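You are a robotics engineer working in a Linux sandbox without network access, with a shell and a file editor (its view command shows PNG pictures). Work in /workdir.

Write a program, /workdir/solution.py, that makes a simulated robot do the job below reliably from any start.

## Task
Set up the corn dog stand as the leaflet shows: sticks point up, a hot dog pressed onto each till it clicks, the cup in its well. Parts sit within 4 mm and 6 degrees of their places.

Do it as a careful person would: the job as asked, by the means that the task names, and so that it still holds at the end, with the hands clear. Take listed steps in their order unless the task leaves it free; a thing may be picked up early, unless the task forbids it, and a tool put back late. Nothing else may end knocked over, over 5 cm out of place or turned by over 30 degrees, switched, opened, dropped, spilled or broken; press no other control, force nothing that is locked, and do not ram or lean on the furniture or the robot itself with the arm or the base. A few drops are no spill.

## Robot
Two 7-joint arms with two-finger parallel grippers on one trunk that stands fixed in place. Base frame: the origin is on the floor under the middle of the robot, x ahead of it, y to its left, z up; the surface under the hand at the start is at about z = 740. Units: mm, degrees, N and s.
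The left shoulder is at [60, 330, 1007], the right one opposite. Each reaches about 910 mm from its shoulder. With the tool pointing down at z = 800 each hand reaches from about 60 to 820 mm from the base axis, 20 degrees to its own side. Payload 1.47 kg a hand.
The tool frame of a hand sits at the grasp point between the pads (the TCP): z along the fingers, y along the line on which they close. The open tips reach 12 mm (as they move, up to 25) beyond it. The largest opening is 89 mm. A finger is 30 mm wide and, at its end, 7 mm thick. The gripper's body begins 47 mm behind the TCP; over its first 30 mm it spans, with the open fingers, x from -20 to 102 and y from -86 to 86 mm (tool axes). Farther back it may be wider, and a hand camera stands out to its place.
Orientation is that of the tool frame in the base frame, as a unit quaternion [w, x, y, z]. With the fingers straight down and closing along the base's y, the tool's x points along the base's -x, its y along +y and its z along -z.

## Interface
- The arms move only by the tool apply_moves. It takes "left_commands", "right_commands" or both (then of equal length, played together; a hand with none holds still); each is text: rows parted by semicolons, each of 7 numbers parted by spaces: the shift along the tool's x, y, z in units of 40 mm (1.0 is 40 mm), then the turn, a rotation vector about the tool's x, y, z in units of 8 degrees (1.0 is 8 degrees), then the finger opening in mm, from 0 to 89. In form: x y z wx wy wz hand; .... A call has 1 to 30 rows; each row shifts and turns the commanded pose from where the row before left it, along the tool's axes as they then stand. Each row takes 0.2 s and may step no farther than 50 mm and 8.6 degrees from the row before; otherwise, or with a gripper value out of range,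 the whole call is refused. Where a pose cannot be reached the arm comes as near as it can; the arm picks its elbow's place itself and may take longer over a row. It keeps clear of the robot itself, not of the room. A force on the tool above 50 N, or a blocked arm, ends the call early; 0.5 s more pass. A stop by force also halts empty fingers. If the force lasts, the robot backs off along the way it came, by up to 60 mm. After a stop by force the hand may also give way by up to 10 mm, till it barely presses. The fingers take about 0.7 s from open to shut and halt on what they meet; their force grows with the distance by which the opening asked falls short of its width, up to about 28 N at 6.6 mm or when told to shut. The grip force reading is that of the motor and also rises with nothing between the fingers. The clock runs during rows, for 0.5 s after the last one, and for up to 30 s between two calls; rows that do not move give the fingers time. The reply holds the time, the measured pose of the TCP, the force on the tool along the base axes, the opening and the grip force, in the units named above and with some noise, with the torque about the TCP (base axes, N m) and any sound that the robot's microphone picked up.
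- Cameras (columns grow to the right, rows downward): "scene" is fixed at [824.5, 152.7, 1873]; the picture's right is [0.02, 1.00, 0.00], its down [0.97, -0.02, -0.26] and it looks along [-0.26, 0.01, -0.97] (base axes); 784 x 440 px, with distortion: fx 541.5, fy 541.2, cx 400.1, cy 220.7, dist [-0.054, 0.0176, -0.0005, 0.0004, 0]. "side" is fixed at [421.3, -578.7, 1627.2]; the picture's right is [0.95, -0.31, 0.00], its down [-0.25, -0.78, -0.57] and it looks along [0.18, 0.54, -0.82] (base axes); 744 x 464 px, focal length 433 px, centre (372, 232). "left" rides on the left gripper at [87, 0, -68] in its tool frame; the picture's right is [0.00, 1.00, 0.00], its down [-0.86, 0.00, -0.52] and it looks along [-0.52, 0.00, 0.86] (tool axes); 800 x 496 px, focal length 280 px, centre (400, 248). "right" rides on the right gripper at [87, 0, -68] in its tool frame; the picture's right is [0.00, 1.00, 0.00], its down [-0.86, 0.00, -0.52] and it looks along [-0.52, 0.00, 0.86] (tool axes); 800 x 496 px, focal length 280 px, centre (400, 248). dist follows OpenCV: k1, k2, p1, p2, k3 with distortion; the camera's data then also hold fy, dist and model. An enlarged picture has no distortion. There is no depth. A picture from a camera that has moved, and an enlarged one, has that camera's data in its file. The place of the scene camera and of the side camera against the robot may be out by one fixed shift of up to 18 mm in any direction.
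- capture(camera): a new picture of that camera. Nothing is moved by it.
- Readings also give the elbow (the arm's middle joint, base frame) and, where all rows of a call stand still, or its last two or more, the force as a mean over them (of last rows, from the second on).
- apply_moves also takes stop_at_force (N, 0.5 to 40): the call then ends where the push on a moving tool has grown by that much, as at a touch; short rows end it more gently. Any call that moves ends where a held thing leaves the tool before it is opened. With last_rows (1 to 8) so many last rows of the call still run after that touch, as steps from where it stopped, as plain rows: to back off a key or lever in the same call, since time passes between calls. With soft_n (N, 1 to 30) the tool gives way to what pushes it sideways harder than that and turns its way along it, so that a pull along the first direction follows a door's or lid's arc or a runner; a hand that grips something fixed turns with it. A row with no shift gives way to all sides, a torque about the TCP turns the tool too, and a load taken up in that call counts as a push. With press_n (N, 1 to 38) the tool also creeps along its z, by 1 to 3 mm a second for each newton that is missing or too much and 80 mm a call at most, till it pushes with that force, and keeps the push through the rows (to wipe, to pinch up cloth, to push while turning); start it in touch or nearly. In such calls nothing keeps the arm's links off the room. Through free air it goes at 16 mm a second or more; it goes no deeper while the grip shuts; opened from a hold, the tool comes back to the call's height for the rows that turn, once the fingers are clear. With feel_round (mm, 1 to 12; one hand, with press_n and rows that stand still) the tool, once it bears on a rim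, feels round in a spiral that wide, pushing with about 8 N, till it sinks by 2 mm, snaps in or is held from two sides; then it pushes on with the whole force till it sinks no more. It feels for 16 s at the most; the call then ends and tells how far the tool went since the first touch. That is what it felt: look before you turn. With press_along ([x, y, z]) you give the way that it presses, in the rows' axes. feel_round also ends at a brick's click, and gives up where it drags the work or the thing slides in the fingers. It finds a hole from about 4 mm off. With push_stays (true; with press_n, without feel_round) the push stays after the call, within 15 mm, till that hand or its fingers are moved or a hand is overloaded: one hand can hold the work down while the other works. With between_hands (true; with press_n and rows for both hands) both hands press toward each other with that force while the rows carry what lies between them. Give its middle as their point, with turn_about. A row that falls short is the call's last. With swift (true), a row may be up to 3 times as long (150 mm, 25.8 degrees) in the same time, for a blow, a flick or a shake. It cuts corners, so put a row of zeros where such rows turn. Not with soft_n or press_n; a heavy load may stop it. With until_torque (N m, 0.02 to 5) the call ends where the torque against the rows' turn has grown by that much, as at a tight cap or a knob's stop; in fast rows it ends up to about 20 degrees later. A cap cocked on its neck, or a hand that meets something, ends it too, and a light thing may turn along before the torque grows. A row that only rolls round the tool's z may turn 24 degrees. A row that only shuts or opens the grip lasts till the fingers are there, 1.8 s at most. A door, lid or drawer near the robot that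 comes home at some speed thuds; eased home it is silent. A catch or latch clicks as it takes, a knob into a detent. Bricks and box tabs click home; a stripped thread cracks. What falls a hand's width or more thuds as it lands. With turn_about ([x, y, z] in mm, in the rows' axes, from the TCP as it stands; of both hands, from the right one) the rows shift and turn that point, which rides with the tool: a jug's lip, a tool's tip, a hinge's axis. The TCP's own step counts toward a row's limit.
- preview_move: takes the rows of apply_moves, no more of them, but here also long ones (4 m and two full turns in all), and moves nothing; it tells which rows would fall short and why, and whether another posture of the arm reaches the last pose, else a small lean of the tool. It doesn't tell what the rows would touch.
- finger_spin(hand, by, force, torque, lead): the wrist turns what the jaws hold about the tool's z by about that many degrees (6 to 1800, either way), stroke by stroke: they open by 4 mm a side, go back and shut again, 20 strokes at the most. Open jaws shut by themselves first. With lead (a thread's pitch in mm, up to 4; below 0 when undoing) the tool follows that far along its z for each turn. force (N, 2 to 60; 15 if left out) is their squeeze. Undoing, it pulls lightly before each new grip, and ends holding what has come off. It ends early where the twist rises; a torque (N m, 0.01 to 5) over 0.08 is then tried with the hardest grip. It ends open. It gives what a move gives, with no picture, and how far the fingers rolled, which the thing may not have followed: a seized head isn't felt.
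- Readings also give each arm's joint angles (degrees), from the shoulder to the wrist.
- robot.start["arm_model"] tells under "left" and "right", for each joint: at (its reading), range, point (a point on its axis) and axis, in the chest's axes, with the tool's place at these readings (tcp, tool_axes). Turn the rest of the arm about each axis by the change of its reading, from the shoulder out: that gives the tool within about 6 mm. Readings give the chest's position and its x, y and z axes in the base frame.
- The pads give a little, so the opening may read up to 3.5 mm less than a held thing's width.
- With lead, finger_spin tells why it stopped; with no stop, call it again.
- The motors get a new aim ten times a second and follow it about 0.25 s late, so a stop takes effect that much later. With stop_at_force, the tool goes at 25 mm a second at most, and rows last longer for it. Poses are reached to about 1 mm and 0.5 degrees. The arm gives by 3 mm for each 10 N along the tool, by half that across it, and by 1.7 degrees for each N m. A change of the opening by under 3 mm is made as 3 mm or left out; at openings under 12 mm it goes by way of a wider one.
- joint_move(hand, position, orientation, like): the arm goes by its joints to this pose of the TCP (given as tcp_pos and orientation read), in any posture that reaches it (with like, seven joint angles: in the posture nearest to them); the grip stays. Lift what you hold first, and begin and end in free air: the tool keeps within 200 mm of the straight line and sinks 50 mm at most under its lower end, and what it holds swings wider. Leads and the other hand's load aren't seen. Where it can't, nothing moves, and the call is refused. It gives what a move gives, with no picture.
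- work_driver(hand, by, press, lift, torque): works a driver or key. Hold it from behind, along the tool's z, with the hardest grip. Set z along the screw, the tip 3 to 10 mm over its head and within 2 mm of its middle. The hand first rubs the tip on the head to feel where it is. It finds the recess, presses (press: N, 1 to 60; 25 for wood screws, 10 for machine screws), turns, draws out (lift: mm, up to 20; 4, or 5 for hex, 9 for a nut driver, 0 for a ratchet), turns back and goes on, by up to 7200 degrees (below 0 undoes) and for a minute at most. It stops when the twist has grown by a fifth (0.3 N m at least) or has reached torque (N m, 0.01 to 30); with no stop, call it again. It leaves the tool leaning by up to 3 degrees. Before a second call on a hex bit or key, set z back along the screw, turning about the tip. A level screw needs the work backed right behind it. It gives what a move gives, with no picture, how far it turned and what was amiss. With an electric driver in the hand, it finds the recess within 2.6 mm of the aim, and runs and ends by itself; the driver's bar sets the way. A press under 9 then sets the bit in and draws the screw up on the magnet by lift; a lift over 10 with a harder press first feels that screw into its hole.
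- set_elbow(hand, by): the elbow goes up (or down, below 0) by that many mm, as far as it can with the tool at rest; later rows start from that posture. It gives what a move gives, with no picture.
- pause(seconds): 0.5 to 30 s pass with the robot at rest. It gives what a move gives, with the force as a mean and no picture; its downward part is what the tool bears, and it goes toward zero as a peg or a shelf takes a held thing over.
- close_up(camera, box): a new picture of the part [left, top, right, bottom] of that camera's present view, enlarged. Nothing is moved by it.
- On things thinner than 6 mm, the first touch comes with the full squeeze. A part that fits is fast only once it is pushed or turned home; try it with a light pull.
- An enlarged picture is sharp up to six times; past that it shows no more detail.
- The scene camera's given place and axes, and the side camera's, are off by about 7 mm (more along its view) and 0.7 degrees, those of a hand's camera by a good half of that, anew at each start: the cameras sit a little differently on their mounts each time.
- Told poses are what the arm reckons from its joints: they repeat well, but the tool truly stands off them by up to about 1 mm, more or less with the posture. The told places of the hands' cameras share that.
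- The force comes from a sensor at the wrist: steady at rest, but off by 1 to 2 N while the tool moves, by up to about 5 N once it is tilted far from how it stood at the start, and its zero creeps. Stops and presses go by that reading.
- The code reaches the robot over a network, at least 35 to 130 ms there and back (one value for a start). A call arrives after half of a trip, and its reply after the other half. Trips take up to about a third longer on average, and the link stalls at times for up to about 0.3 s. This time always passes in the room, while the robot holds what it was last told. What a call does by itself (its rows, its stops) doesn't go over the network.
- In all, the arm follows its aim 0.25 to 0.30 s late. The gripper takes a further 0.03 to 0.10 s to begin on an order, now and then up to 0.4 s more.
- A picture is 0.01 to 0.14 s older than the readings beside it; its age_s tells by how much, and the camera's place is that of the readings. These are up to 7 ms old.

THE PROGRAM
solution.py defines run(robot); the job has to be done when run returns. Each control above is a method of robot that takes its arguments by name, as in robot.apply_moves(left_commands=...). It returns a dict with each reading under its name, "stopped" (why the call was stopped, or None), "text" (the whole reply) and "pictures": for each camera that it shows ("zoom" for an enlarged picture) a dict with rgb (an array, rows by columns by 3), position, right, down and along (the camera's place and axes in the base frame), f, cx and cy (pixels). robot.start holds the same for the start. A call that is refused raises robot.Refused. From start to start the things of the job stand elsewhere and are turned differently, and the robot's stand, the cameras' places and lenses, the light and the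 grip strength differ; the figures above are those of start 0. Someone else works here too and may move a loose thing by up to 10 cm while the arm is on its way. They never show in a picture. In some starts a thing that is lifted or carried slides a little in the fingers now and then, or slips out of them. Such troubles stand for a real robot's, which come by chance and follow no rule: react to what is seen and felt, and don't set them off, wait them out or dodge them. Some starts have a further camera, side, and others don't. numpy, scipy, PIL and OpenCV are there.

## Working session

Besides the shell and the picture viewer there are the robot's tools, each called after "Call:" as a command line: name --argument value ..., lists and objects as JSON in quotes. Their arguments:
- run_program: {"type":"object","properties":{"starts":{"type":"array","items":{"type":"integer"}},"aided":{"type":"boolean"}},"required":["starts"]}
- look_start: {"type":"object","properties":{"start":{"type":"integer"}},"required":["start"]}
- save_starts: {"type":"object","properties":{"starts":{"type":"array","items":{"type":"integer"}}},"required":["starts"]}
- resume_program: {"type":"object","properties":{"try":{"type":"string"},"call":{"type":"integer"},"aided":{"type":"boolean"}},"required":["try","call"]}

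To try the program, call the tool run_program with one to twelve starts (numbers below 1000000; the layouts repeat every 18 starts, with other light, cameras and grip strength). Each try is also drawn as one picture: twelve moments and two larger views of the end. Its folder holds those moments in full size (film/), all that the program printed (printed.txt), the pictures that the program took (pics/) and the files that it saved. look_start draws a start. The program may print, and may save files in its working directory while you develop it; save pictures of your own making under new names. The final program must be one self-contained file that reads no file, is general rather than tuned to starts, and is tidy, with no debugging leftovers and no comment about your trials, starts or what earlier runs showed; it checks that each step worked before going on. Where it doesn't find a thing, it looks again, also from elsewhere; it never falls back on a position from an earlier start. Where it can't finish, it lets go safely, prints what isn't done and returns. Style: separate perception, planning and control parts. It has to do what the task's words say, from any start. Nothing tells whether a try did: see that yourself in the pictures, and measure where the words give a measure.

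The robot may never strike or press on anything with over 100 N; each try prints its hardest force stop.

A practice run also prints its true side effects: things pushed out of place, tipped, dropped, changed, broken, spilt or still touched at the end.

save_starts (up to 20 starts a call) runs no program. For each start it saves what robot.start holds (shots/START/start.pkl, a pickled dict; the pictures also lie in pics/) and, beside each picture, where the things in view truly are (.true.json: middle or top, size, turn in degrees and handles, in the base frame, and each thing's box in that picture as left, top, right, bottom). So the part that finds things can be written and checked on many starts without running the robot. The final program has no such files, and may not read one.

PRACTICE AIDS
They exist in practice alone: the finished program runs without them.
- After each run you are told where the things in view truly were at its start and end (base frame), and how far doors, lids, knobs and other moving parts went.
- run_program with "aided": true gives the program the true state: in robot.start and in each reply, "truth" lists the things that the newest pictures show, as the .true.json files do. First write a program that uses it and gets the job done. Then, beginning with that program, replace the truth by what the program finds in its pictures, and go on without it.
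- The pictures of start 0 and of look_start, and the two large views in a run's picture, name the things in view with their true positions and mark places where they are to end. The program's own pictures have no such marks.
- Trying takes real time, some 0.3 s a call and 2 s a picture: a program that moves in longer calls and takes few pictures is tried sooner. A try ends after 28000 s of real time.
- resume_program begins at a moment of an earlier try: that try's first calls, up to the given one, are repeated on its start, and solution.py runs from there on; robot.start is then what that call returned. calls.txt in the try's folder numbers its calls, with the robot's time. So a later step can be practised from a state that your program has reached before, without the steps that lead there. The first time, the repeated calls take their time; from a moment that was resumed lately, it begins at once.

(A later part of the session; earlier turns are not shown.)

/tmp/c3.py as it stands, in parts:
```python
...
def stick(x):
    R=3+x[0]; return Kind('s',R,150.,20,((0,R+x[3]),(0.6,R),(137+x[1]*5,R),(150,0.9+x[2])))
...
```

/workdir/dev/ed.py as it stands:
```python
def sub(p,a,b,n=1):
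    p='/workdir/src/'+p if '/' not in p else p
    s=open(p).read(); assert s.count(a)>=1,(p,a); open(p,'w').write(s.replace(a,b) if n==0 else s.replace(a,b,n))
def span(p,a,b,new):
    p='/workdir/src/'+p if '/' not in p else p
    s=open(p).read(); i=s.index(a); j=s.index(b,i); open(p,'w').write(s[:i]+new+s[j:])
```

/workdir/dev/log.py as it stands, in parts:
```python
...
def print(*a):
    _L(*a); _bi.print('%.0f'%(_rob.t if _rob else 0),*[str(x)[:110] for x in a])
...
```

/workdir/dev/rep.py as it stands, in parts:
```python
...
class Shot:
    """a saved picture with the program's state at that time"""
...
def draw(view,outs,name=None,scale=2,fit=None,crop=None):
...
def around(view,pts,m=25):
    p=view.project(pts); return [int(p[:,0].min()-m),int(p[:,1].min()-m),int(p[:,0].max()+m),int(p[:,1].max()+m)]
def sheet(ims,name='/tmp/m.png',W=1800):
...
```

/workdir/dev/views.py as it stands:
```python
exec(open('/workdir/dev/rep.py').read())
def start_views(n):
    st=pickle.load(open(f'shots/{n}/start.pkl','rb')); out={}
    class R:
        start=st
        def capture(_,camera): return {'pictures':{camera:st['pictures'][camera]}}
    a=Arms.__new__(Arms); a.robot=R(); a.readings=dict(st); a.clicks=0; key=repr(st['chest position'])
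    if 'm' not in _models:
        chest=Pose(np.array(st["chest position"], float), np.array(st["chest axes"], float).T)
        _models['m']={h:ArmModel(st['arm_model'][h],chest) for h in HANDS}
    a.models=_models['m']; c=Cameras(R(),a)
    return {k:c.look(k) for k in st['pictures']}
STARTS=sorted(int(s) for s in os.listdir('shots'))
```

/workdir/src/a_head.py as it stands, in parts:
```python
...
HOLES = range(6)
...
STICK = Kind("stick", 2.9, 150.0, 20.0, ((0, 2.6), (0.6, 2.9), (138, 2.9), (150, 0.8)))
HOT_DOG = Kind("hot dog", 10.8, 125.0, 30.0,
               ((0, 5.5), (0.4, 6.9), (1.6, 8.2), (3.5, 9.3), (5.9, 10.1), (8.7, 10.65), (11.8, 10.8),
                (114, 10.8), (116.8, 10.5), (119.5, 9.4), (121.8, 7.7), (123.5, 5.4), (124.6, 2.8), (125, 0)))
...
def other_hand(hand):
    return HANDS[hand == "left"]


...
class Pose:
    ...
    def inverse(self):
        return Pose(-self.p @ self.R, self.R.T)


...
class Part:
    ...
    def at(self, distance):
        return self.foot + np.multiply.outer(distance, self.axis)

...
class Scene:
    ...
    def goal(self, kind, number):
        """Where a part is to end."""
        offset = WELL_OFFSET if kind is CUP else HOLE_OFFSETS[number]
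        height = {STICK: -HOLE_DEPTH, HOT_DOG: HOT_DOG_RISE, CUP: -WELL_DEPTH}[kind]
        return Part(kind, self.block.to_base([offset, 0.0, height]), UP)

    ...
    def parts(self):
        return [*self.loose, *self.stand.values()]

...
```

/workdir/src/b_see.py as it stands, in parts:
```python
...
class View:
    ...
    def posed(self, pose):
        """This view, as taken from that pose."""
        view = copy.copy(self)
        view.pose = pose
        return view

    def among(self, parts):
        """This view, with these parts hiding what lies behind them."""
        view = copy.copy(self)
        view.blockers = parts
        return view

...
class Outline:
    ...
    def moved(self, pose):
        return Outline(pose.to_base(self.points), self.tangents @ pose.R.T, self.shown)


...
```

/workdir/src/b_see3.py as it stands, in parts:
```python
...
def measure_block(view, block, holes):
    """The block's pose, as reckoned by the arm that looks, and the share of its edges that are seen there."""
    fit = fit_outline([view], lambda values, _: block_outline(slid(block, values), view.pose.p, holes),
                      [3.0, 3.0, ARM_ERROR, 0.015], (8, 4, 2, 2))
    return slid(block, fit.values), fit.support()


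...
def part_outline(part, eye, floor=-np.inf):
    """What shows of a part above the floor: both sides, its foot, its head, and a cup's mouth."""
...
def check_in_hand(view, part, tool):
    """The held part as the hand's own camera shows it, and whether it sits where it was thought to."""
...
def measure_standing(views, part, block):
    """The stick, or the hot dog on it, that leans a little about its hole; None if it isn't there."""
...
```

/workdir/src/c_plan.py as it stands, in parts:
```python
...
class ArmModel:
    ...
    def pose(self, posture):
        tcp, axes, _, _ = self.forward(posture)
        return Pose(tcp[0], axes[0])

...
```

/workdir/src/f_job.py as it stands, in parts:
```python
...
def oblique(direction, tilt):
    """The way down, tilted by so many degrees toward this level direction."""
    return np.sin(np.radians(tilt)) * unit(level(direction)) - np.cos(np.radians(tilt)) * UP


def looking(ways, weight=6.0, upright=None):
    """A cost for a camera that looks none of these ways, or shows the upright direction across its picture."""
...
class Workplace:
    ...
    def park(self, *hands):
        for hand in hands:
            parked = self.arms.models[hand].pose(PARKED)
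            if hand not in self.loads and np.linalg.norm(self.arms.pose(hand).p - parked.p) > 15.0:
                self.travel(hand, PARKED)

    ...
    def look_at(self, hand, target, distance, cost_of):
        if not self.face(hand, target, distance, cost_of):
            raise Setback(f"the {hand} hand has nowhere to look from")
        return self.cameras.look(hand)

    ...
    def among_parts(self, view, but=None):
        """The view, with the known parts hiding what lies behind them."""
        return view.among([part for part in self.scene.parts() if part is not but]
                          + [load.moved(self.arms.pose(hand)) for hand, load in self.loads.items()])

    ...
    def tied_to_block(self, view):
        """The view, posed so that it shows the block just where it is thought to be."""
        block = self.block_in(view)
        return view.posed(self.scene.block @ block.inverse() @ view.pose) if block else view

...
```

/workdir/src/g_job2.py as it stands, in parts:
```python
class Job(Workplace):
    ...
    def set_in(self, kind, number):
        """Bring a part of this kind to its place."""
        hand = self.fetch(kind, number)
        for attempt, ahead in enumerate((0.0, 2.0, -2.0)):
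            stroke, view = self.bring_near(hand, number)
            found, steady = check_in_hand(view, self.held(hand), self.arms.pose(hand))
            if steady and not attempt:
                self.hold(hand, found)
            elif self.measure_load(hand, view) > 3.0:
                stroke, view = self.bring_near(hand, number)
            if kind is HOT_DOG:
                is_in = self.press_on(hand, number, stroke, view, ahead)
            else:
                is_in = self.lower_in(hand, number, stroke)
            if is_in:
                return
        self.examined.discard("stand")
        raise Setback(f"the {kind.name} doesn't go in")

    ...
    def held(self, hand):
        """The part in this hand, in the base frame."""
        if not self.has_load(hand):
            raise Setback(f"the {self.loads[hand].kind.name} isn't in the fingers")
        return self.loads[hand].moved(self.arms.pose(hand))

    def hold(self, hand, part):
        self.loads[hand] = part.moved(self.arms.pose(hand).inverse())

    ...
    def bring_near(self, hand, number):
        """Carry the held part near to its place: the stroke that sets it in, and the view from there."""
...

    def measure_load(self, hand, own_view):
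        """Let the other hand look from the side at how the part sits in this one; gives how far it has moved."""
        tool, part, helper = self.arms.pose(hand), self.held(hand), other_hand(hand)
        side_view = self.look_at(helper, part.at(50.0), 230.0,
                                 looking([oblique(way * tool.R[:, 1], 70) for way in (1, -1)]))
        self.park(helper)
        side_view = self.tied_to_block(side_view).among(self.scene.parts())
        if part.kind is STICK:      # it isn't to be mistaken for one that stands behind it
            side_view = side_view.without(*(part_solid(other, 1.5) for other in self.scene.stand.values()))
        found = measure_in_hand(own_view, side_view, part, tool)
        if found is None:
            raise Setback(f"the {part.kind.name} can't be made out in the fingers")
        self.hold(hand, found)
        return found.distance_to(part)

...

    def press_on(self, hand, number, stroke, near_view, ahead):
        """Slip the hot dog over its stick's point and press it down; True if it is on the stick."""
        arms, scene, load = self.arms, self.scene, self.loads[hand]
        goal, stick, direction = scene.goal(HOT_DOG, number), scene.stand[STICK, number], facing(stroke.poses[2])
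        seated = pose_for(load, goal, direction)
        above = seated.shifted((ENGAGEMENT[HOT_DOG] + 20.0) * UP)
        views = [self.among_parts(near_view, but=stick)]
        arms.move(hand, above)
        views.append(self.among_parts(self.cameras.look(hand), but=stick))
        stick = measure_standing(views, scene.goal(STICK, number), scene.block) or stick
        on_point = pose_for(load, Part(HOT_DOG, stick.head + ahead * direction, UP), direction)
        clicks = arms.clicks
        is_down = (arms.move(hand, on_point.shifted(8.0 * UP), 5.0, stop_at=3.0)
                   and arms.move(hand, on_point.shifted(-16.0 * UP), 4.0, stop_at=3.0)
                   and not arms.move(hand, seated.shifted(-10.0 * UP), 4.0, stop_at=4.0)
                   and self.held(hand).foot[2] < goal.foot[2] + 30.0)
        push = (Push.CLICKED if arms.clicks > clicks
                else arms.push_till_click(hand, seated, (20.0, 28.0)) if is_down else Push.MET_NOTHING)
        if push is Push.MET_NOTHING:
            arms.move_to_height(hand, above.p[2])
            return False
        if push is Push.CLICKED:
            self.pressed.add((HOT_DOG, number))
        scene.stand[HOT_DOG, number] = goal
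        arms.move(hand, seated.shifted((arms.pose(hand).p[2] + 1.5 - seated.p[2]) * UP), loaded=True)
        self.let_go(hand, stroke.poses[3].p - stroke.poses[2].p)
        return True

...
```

```bash
cd /workdir && sed -i "/globals()\['DBG'\]/d" src/b_see2.py && n=$(grep -n "Setback" runs/019_start105/log.txt | head -1 | cut -d: -f1); sed -n "$((n-75)),$((n+3))p" runs/019_start105/log.txt | cut -c1-185 | sed 's/  */ /g'
```

```text
 159 284.4 J travel<bring_near r [ 804.6 -178.2 1120.6] F [ 0.1 -0.5 -0.4] w 20.4 28.0 
 160 286.4 J travel<bring_near r [ 721.5 -74.7 1072.7] F [ 0.2 -0.7 0.1] w 20.4 27.7 
 161 287.7 J travel<bring_near r [ 593.9 -26.8 1011.3] F [ 0.6 -0.5 -0.2] w 20.4 28.1 
 162 PIC 047_bring_near right
 . measure_block [618.1 2.4 776.6] 65.2 | 0.99 
 . check_in_hand hot dog mid [605.3 -15. 987.5] ax [ 0. 0. 57.] g0.93 | True 46/55 11/11 6/11 0/0 v[-0.1 0.1 -0.6 0. 0. -1.2] 
 163 290.4 press_on<set_in r [ 638.6 58.6 1003.7] F [ 0.5 -0.6 0. ] w 20.4 27.9 
 164 PIC 048_press_on right
 . measure_standing stick mid [647.6 69.2 821.5] ax [-2. -1. 57.] g1.01 84/90 0/0 22/22 0/0 v[-0.1 0. -0. -0.4 -2.1 0.9] 
 165 292.2 press_on<set_in r [633.1 55.9 991.3] F [ 0.5 -0.7 0.2] w 20.4 27.9 
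 166 294.2 press_on<set_in r [634.1 55.9 966.6] F [ 0.2 -0.8 -0.1] w 20.4 27.7 
 167 297.9 press_on<set_in r [638.3 58.1 920.6] F [ 0.3 -0.3 1.3] w 20.4 27.8 STOP 15 
 168 301.1 push_till_click<press_on r [638.9 59.6 919. ] F [ 1.1 -0.3 1.8] w 20.4 27.4 STOP 13 snap
 169 302.0 press_on<set_in r [637.6 58.1 920. ] F [0.8 1.2 0. ] w 20.4 27.0 
 170 303.3 fingers<let_go r [637. 56.9 919.6] F [ 0.3 -0.1 0.3] w 30.4 0.0 
 171 305.0 let_go<press_on r [599.8 20.6 937.3] F [ 0.4 -0.4 0.4] w 29.9 0.0 
== TAKE hot dog right [ 623.5 -390. 759.5] cost 2.3 lean 32 foot [61.1 -0. 58.4]
 172 311.0 J travel<take r [ 802.8 -333.7 1035.2] F [ 0.3 -0.7 0.1] w 30.4 0.1 
 173 312.8 J travel<take r [ 633.3 -407.6 836.9] F [ 0. -0.3 0.4] w 29.9 0.0 
 174 PIC 049_take right
 . measure_lying hot dog mid [ 623.6 -391. 759.7] ax [ 29. -49. -0.] g1.00 60/74 11/11 9/11 0/0 v[ 0.1 0.4 0.9 -0.1 0. 1. ] 
 175 313.9 take<take_or_move r [ 633.9 -408.6 836.7] F [ 0.4 -0.3 0.3] w 29.9 0.1 
 176 317.0 take<take_or_move r [ 634.1 -407.7 776.6] F [0.6 0. 0.5] w 30.4 0.0 
 177 318.3 fingers<take r [ 634.1 -407.7 776.4] F [ 0.3 -0.3 0.7] w 20.4 28.1 
 178 PIC 050_take right
 . check_in_hand hot dog mid [ 624. -390.6 759.9] ax [ 29. -49. -0.] g0.92 | True 49/59 10/11 10/11 0/0 v[-0.2 0. -0.1 0.1 0. -2.1] 
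 179 320.4 take<take_or_move r [ 633.4 -408.9 836.5] F [ 0.3 -0.2 -0.2] w 20.4 28.0 
 180 322.5 J travel<bring_near r [ 633.7 -316. 923.7] F [ 0.5 -0.5 0.2] w 20.1 28.0 
 181 323.7 J travel<bring_near r [ 621.1 -225.6 1028.7] F [ 0.6 -0.7 -0.3] w 20.1 27.8 
 182 325.0 J travel<bring_near r [ 603. -113.3 1022.5] F [ 0.9 -0.9 -0.2] w 20.1 28.3 
 183 326.3 J travel<bring_near r [ 519.9 26.7 1008.1] F [ 0.6 -0.6 -0.1] w 20.1 28.1 
 184 PIC 051_bring_near right
 . measure_block [617.3 0.7 775.9] 65.4 | 0.99 
 . check_in_hand hot dog mid [533.3 22.9 986.8] ax [ 7. -2. 57.] g0.90 | True 52/61 10/11 9/11 0/0 v[ 0. -0.1 0.5 -0.1 -0. -1.9] 
 185 328.8 press_on<set_in r [612.6 30.8 997.8] F [ 0.3 -0.9 -0.3] w 20.1 28.1 
 186 PIC 052_press_on right
 . measure_standing stick mid [630.7 27.4 820.9] ax [ 1. 0. 57.] g1.01 76/85 0/0 22/22 0/0 v[ 0. 0.2 -0. -0.4 1. 0.8] 
 187 330.5 press_on<set_in r [616.4 32.6 986.2] F [ 0.4 -0.9 -0.2] w 20.1 27.7 
 188 332.1 press_on<set_in r [617. 32.7 978.5] F [ 0.1 -1. 1.3] w 20.1 27.5 STOP 5 
 189 333.2 press_on<set_in r [616.9 31.7 997.6] F [ 0.4 -0.8 -0.2] w 20.1 28.0 
 190 334.9 J travel<bring_near r [ 518.9 25.1 1007.9] F [ 0.5 -0.7 0. ] w 19.6 27.3 
 191 PIC 053_bring_near right
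 . measure_block [617.7 1.3 776.6] 65.3 | 1.00 
 . check_in_hand hot dog mid [532.3 21.6 986.6] ax [ 7. -2. 57.] g0.90 | True 51/58 11/11 8/11 0/0 v[-0. 0. 0. -0.1 -0. -0.4] 
 192 339.1 J travel<measure_load l [496.6 390.9 938.7] F [ 0.4 -0.3 0. ] w 20.1 0.1 
 193 342.6 J travel<measure_load l [555.8 159.8 966.1] F [ 0.3 -0.4 0.2] w 20.1 0.0 
 194 344.3 fingers<measure_load l [555.8 159.8 966. ] F [ 0.3 -0.3 -0.1] w 88.7 0.0 
 195 PIC 054_measure_load left
 196 348.1 J travel<park l [496.7 390.9 938.2] F [ 0.4 -0.5 -0.5] w 88.7 0.1 
 197 351.6 J travel<park l [ 340.2 620.5 1071.6] F [ 0.7 -0.4 -0.1] w 88.7 0.0 
 . measure_block [615.6 3.1 775.9] 65.7 | 1.00 
 . measure_in_hand hot dog mid [533.6 21.3 985.8] ax [ 6. -2. 57.] g0.92 98/102 22/22 20/22 0/0 v[ 1.1 0.1 -0.5 -0. -0.9 2. ] (1.9s)
 198 355.7 press_on<set_in r [613.2 32.1 999.2] F [ 0.1 -0.7 0.1] w 19.6 28.6 
 199 PIC 055_press_on right
 . measure_standing stick mid [632.4 27.6 821.6] ax [ 2. -0. 57.] g1.01 81/88 0/0 15/22 0/0 v[ 0.1 0.1 0.1 -0.4 2.3 0.8] 
 200 357.5 press_on<set_in r [620.3 30.6 987.4] F [ 0.3 -0.8 0.1] w 19.6 27.7 
 201 359.2 press_on<set_in r [620.3 31.3 978.8] F [ 0.5 -0.9 1.5] w 19.6 28.3 STOP 5 
 202 360.3 press_on<set_in r [619.8 31. 998.1] F [ 0.5 -0.8 -0.4] w 19.6 27.5 
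 203 362.1 J travel<bring_near r [ 517.9 25.3 1009.1] F [ 0.6 -0.9 -0.1] w 19.6 27.9 
 204 PIC 056_bring_near right
 . measure_block [617. 0.6 776.2] 65.4 | 1.00 
 . check_in_hand hot dog mid [532.5 21.4 987.5] ax [ 6. -1. 57.] g0.90 | True 52/58 8/11 10/11 0/0 v[-0.2 -0.2 -0.2 -0.2 -0. -1.7] 
 205 366.2 J travel<measure_load l [496.6 390.2 939.8] F [ 0.1 -0.4 -0.1] w 88.7 0.0 
 206 369.7 J travel<measure_load l [556.2 159.6 966.4] F [ 0.2 -0.3 -0.3] w 88.7 0.0 
 207 PIC 057_measure_load left
 208 373.5 J travel<park l [497. 391.2 938.8] F [ 0.2 -0.5 -0.6] w 88.7 0.1 
 209 376.9 J travel<park l [ 340.5 620.9 1071.6] F [ 0.8 -0.5 -0.3] w 88.7 0.1 
 . measure_block [615.7 3.3 775.9] 65.7 | 1.00 
 . measure_in_hand hot dog mid [533. 21.3 987. ] ax [ 6. -1. 57.] g0.91 98/105 20/22 19/22 0/0 v[ 0.3 -0.2 -0.6 -0.2 -0.3 -0.6] (1.7s)
 210 381.0 press_on<set_in r [612.1 31.6 998.9] F [ 0.5 -0.6 -0.2] w 19.6 27.8 
 211 PIC 058_press_on right
 . measure_standing stick mid [632.5 27. 821.2] ax [ 3. -0. 57.] g1.00 79/90 0/0 17/22 0/0 v[ 0.2 0.2 0.1 -0.7 2.9 0.3] 
 212 382.9 press_on<set_in r [617.4 31.7 986.4] F [ 0.8 -0.9 -0.2] w 19.6 27.6 
 213 384.4 press_on<set_in r [617.3 32.2 979. ] F [ 0.5 -0.8 1.3] w 19.6 27.6 STOP 4 
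 214 385.5 press_on<set_in r [617.6 32.3 998.2] F [ 0.7 -0.9 -0.3] w 19.6 28.2 
Setback: the hot dog doesn't go in.
 215 387.8 J travel<put_aside r [ 664.1 -149.2 965.2] F [ 0.8 -0.7 -0.4] w 19.6 27.8 
 216 389.9 J travel<put_aside r [ 644.3 -281.8 934.7] F [ 0.8 -0.7 -0.3] w 19.6 27.7 
 217 391.2 J travel<put_aside r [ 614.4 -363. 871.1] F [ 0.8 -0.6 -0.4] w 19.6 27.8 
```

```bash
cd /workdir && n=$(grep -n "Setback" runs/019_start105/log.txt | head -1 | cut -d: -f1); sed -n "$((n+3)),$((n+90))p" runs/019_start105/log.txt | grep "TAKE\|press_on\|measure_standing\|check_in" | cut -c1-185 | sed 's/  */ /g' | head -24; cat > /tmp/a.py <<'E'
exec(open('/workdir/dev/views.py').read())
ims=[]
for n in (51,52,54,55,57,58):
    s=Shot('019_start105',n); sc=s.scene; v=s.view
    num=min(HOLES,key=lambda k:np.linalg.norm(sc.goal(STICK,k).foot[:2]-[630,27])); st=sc.goal(STICK,num); h=s.held('right')
    if s.camera=='left':
        b,_=measure_block(v.among(sc.parts()),sc.block,[]); v=v.posed(sc.block@b.inverse()@v.pose)
        f=measure_standing([v],st,sc.block); print(n,f and (f.head-st.head),v.pose.R[:,2])
    print(n,num,st.head,sc.stand[STICK,num].head-st.head,h.foot)
    ims.append(draw(v,[part_outline(st,v.pose.p,777),part_outline(h,v.pose.p)],scale=3,crop=around(v,np.array([st.head,st.at(30),h.foot]),40)))
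sheet(ims)
E
OMP_NUM_THREADS=1 python /tmp/a.py
```

```text
 . measure_standing stick mid [ 552. -140.6 820. ] ax [ 0. -0. 57.] g0.99 115/120 0/0 22/22 0/0 v[-0.1 -0.1 0.1 0.3 -0.2 -0.8] 
 . measure_standing stick mid [570.7 -98.1 819.9] ax [ 0. 0. 57.] g0.99 116/120 0/0 22/22 0/0 v[ 0.3 -0.3 0. 0.1 0. -1. ] 
 . measure_standing stick mid [589.5 -56.1 819.9] ax [ 0. 0. 57.] g0.99 114/116 0/0 22/22 0/0 v[ 0.4 -0.2 -0. 0.1 0.1 -1.1] 
 . measure_standing stick mid [608.4 -14.3 819.9] ax [-0. 0. 57.] g1.00 115/120 0/0 22/22 0/0 v[ 0.4 -0.1 0.1 0.1 0.1 -0.5] 
 . measure_standing stick mid [627.6 27.5 820. ] ax [ 0. 0. 57.] g0.99 114/120 0/0 22/22 0/0 v[ 0.2 0. 0.1 0.3 0.1 -0.8] 
 . measure_standing hot dog mid [645.1 68.5 894.3] ax [-1. -0. 57.] g0.96 146/148 22/22 22/22 0/0 v[ 0.1 -0.1 0.4 -0.7 0.1 -3.7] 
== TAKE hot dog right [ 585.2 -411.3 759.5] cost 2.2 lean 32 foot [61.1 0. 58.4]
 . check_in_hand hot dog mid [ 586.3 -412.3 759.9] ax [ 29. -50. 0.] g0.91 | True 43/52 8/11 11/11 0/0 v[-0.2 -0.2 0.8 -0.2 -0. -3. ] 
51 4 [630.2  28.7 896.6] [0.4 0.2 0. ] [525.4  25.  924.4]
52 4 [629.4  27.1 895.9] [0.4 0.2 0. ] [628.1  26.5 915.9]
54 [-0.4  3.8 -0.1] [-0.2 -0.9 -0.5]
54 4 [629.9  27.7 896.6] [0.4 0.2 0. ] [524.   23.4 924.1]
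55 4 [629.9  27.7 896.6] [0.4 0.2 0. ] [630.8  27.7 917.2]
57 [-0.5  3.7 -0.1] [-0.2 -0.9 -0.5]
57 4 [629.1  26.9 896.2] [0.4 0.2 0. ] [526.3  23.5 925.3]
58 4 [629.1  26.9 896.2] [0.4 0.2 0. ] [629.1  26.9 916.2]
```

View /tmp/m.png

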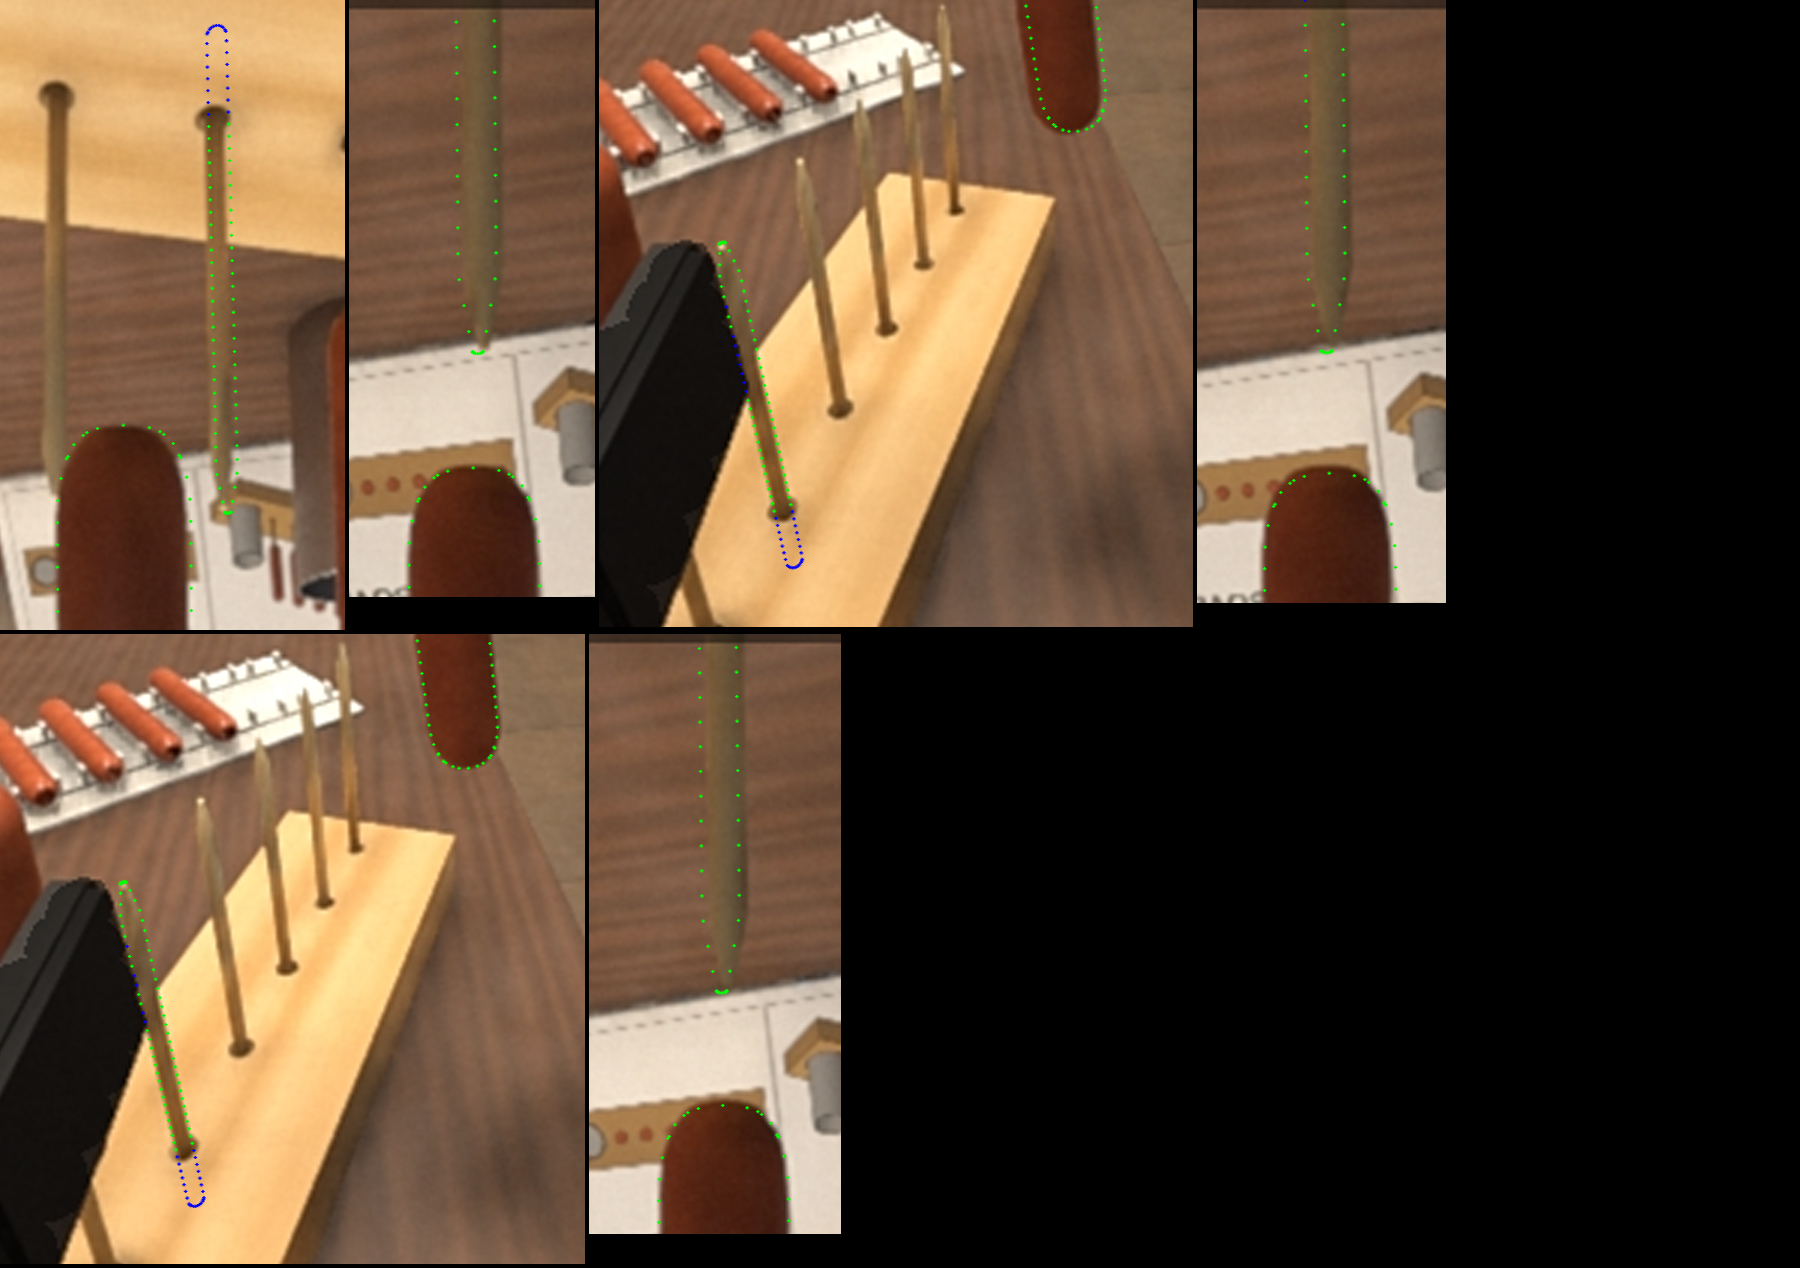

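```bash
cd /workdir && cat > /tmp/cnt.py <<'E'
import glob,re,sys,collections
C=collections.Counter()
for f in sorted(glob.glob('runs/%s*/log.txt'%sys.argv[1])):
    L=open(f).read().split('== TAKE')[1:]
    for t in L:
        k=t.split()[0]
        if k=='hot':
            n=len(re.findall(r'PIC \d+_press_on',t)); C['hot',n]+=1
            if n>1: print(f[5:18],n,[re.sub(' +',' ',m) for m in re.findall(r'measure_standing stick.*?(ax \[.*?\])',t)][:n],re.findall(r'check_in_hand.*\| (\w+)',t))
        else:
            n=len(re.findall(r'lower_in.*STOP',t)); C[k,n]+=1
print(sorted(C.items()))
E
python /tmp/cnt.py '01[5-9]'
```

```text
019_start105/ 3 ['ax [ 1. 0. 57.]', 'ax [ 2. -0. 57.]', 'ax [ 3. -0. 57.]'] ['True', 'True', 'True', 'True']
[(('cup', 1), 9), (('hot', 0), 16), (('hot', 1), 66), (('hot', 3), 1), (('stick', 0), 18), (('stick', 1), 75), (('stick', 2), 1), (('stick', 3), 1), (('stick', 5), 1)]
```

```bash
cd /workdir && cat > /tmp/e.py <<'E'
exec(open('/workdir/dev/ed.py').read())
span('g_job2.py','        for attempt, ahead in enumerate((0.0, 2.0, -2.0)):','            else:\n                is_in = self.lower_in','''        for attempt, ahead in enumerate((0.0, 0.0, -2.5, 2.5)):
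            stroke, view = self.bring_near(hand, number)
            found, steady = check_in_hand(view, self.held(hand), self.arms.pose(hand))
            side_views = [] if steady and not attempt else [self.look_from_side(hand)]
            if not side_views:
                self.hold(hand, found)
            elif self.measure_load(hand, view, *side_views) > 3.0:
                stroke, view = self.bring_near(hand, number)
            if kind is HOT_DOG:
                is_in = self.press_on(hand, number, stroke, [view, *map(self.tied_to_block, side_views)], ahead)
''')
span('g_job2.py','    def measure_load(','        if part.kind is STICK:      # it isn','''    def look_from_side(self, hand):
        """The other hand's view of the part that this one holds."""
        across, helper = self.arms.pose(hand).R[:, 1], other_hand(hand)
        view = self.look_at(helper, self.held(hand).at(50.0), 230.0,
                            looking([oblique(way * across, 70) for way in (1, -1)]))
        self.park(helper)
        return view

    def measure_load(self, hand, own_view, side_view):
        """Note how the part sits in the hand; gives how far it has moved."""
        tool, part = self.arms.pose(hand), self.held(hand)
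        side_view = self.tied_to_block(side_view).among(self.scene.parts())
''')
sub('g_job2.py','def press_on(self, hand, number, stroke, near_view, ahead):','def press_on(self, hand, number, stroke, views, ahead):')
sub('g_job2.py','views = [self.among_parts(near_view, but=stick)]','views = [self.among_parts(view, but=stick) for view in views]')
E
python /tmp/e.py; cat > /tmp/a.py <<'E'
exec(open('/workdir/dev/views.py').read())
for a,b,c in ((53,54,55),(56,57,58)):
    A,B,C=(Shot('019_start105',n) for n in (a,b,c)); sc=C.scene; v=B.view
    bl,_=measure_block(v.among(sc.parts()),sc.block,[]); v=v.posed(sc.block@bl.inverse()@v.pose); st=sc.goal(STICK,4); others=[p for p in sc.parts() if p is not sc.stand[STICK,4]]
    for vs in ([A.view,C.view],[A.view,v,C.view]):
        f=measure_standing([x.among(others) for x in vs],st,sc.block); print(f.head-st.head)
E
OMP_NUM_THREADS=1 python /tmp/a.py; ./build.sh dev/log.py
```

```text
[ 5.6 -0.3 -0. ]
[-0.2  1.2 -0.2]
[ 7.3  0.1 -0.1]
[0.3 0.6 0.3]
2588 solution.py
```

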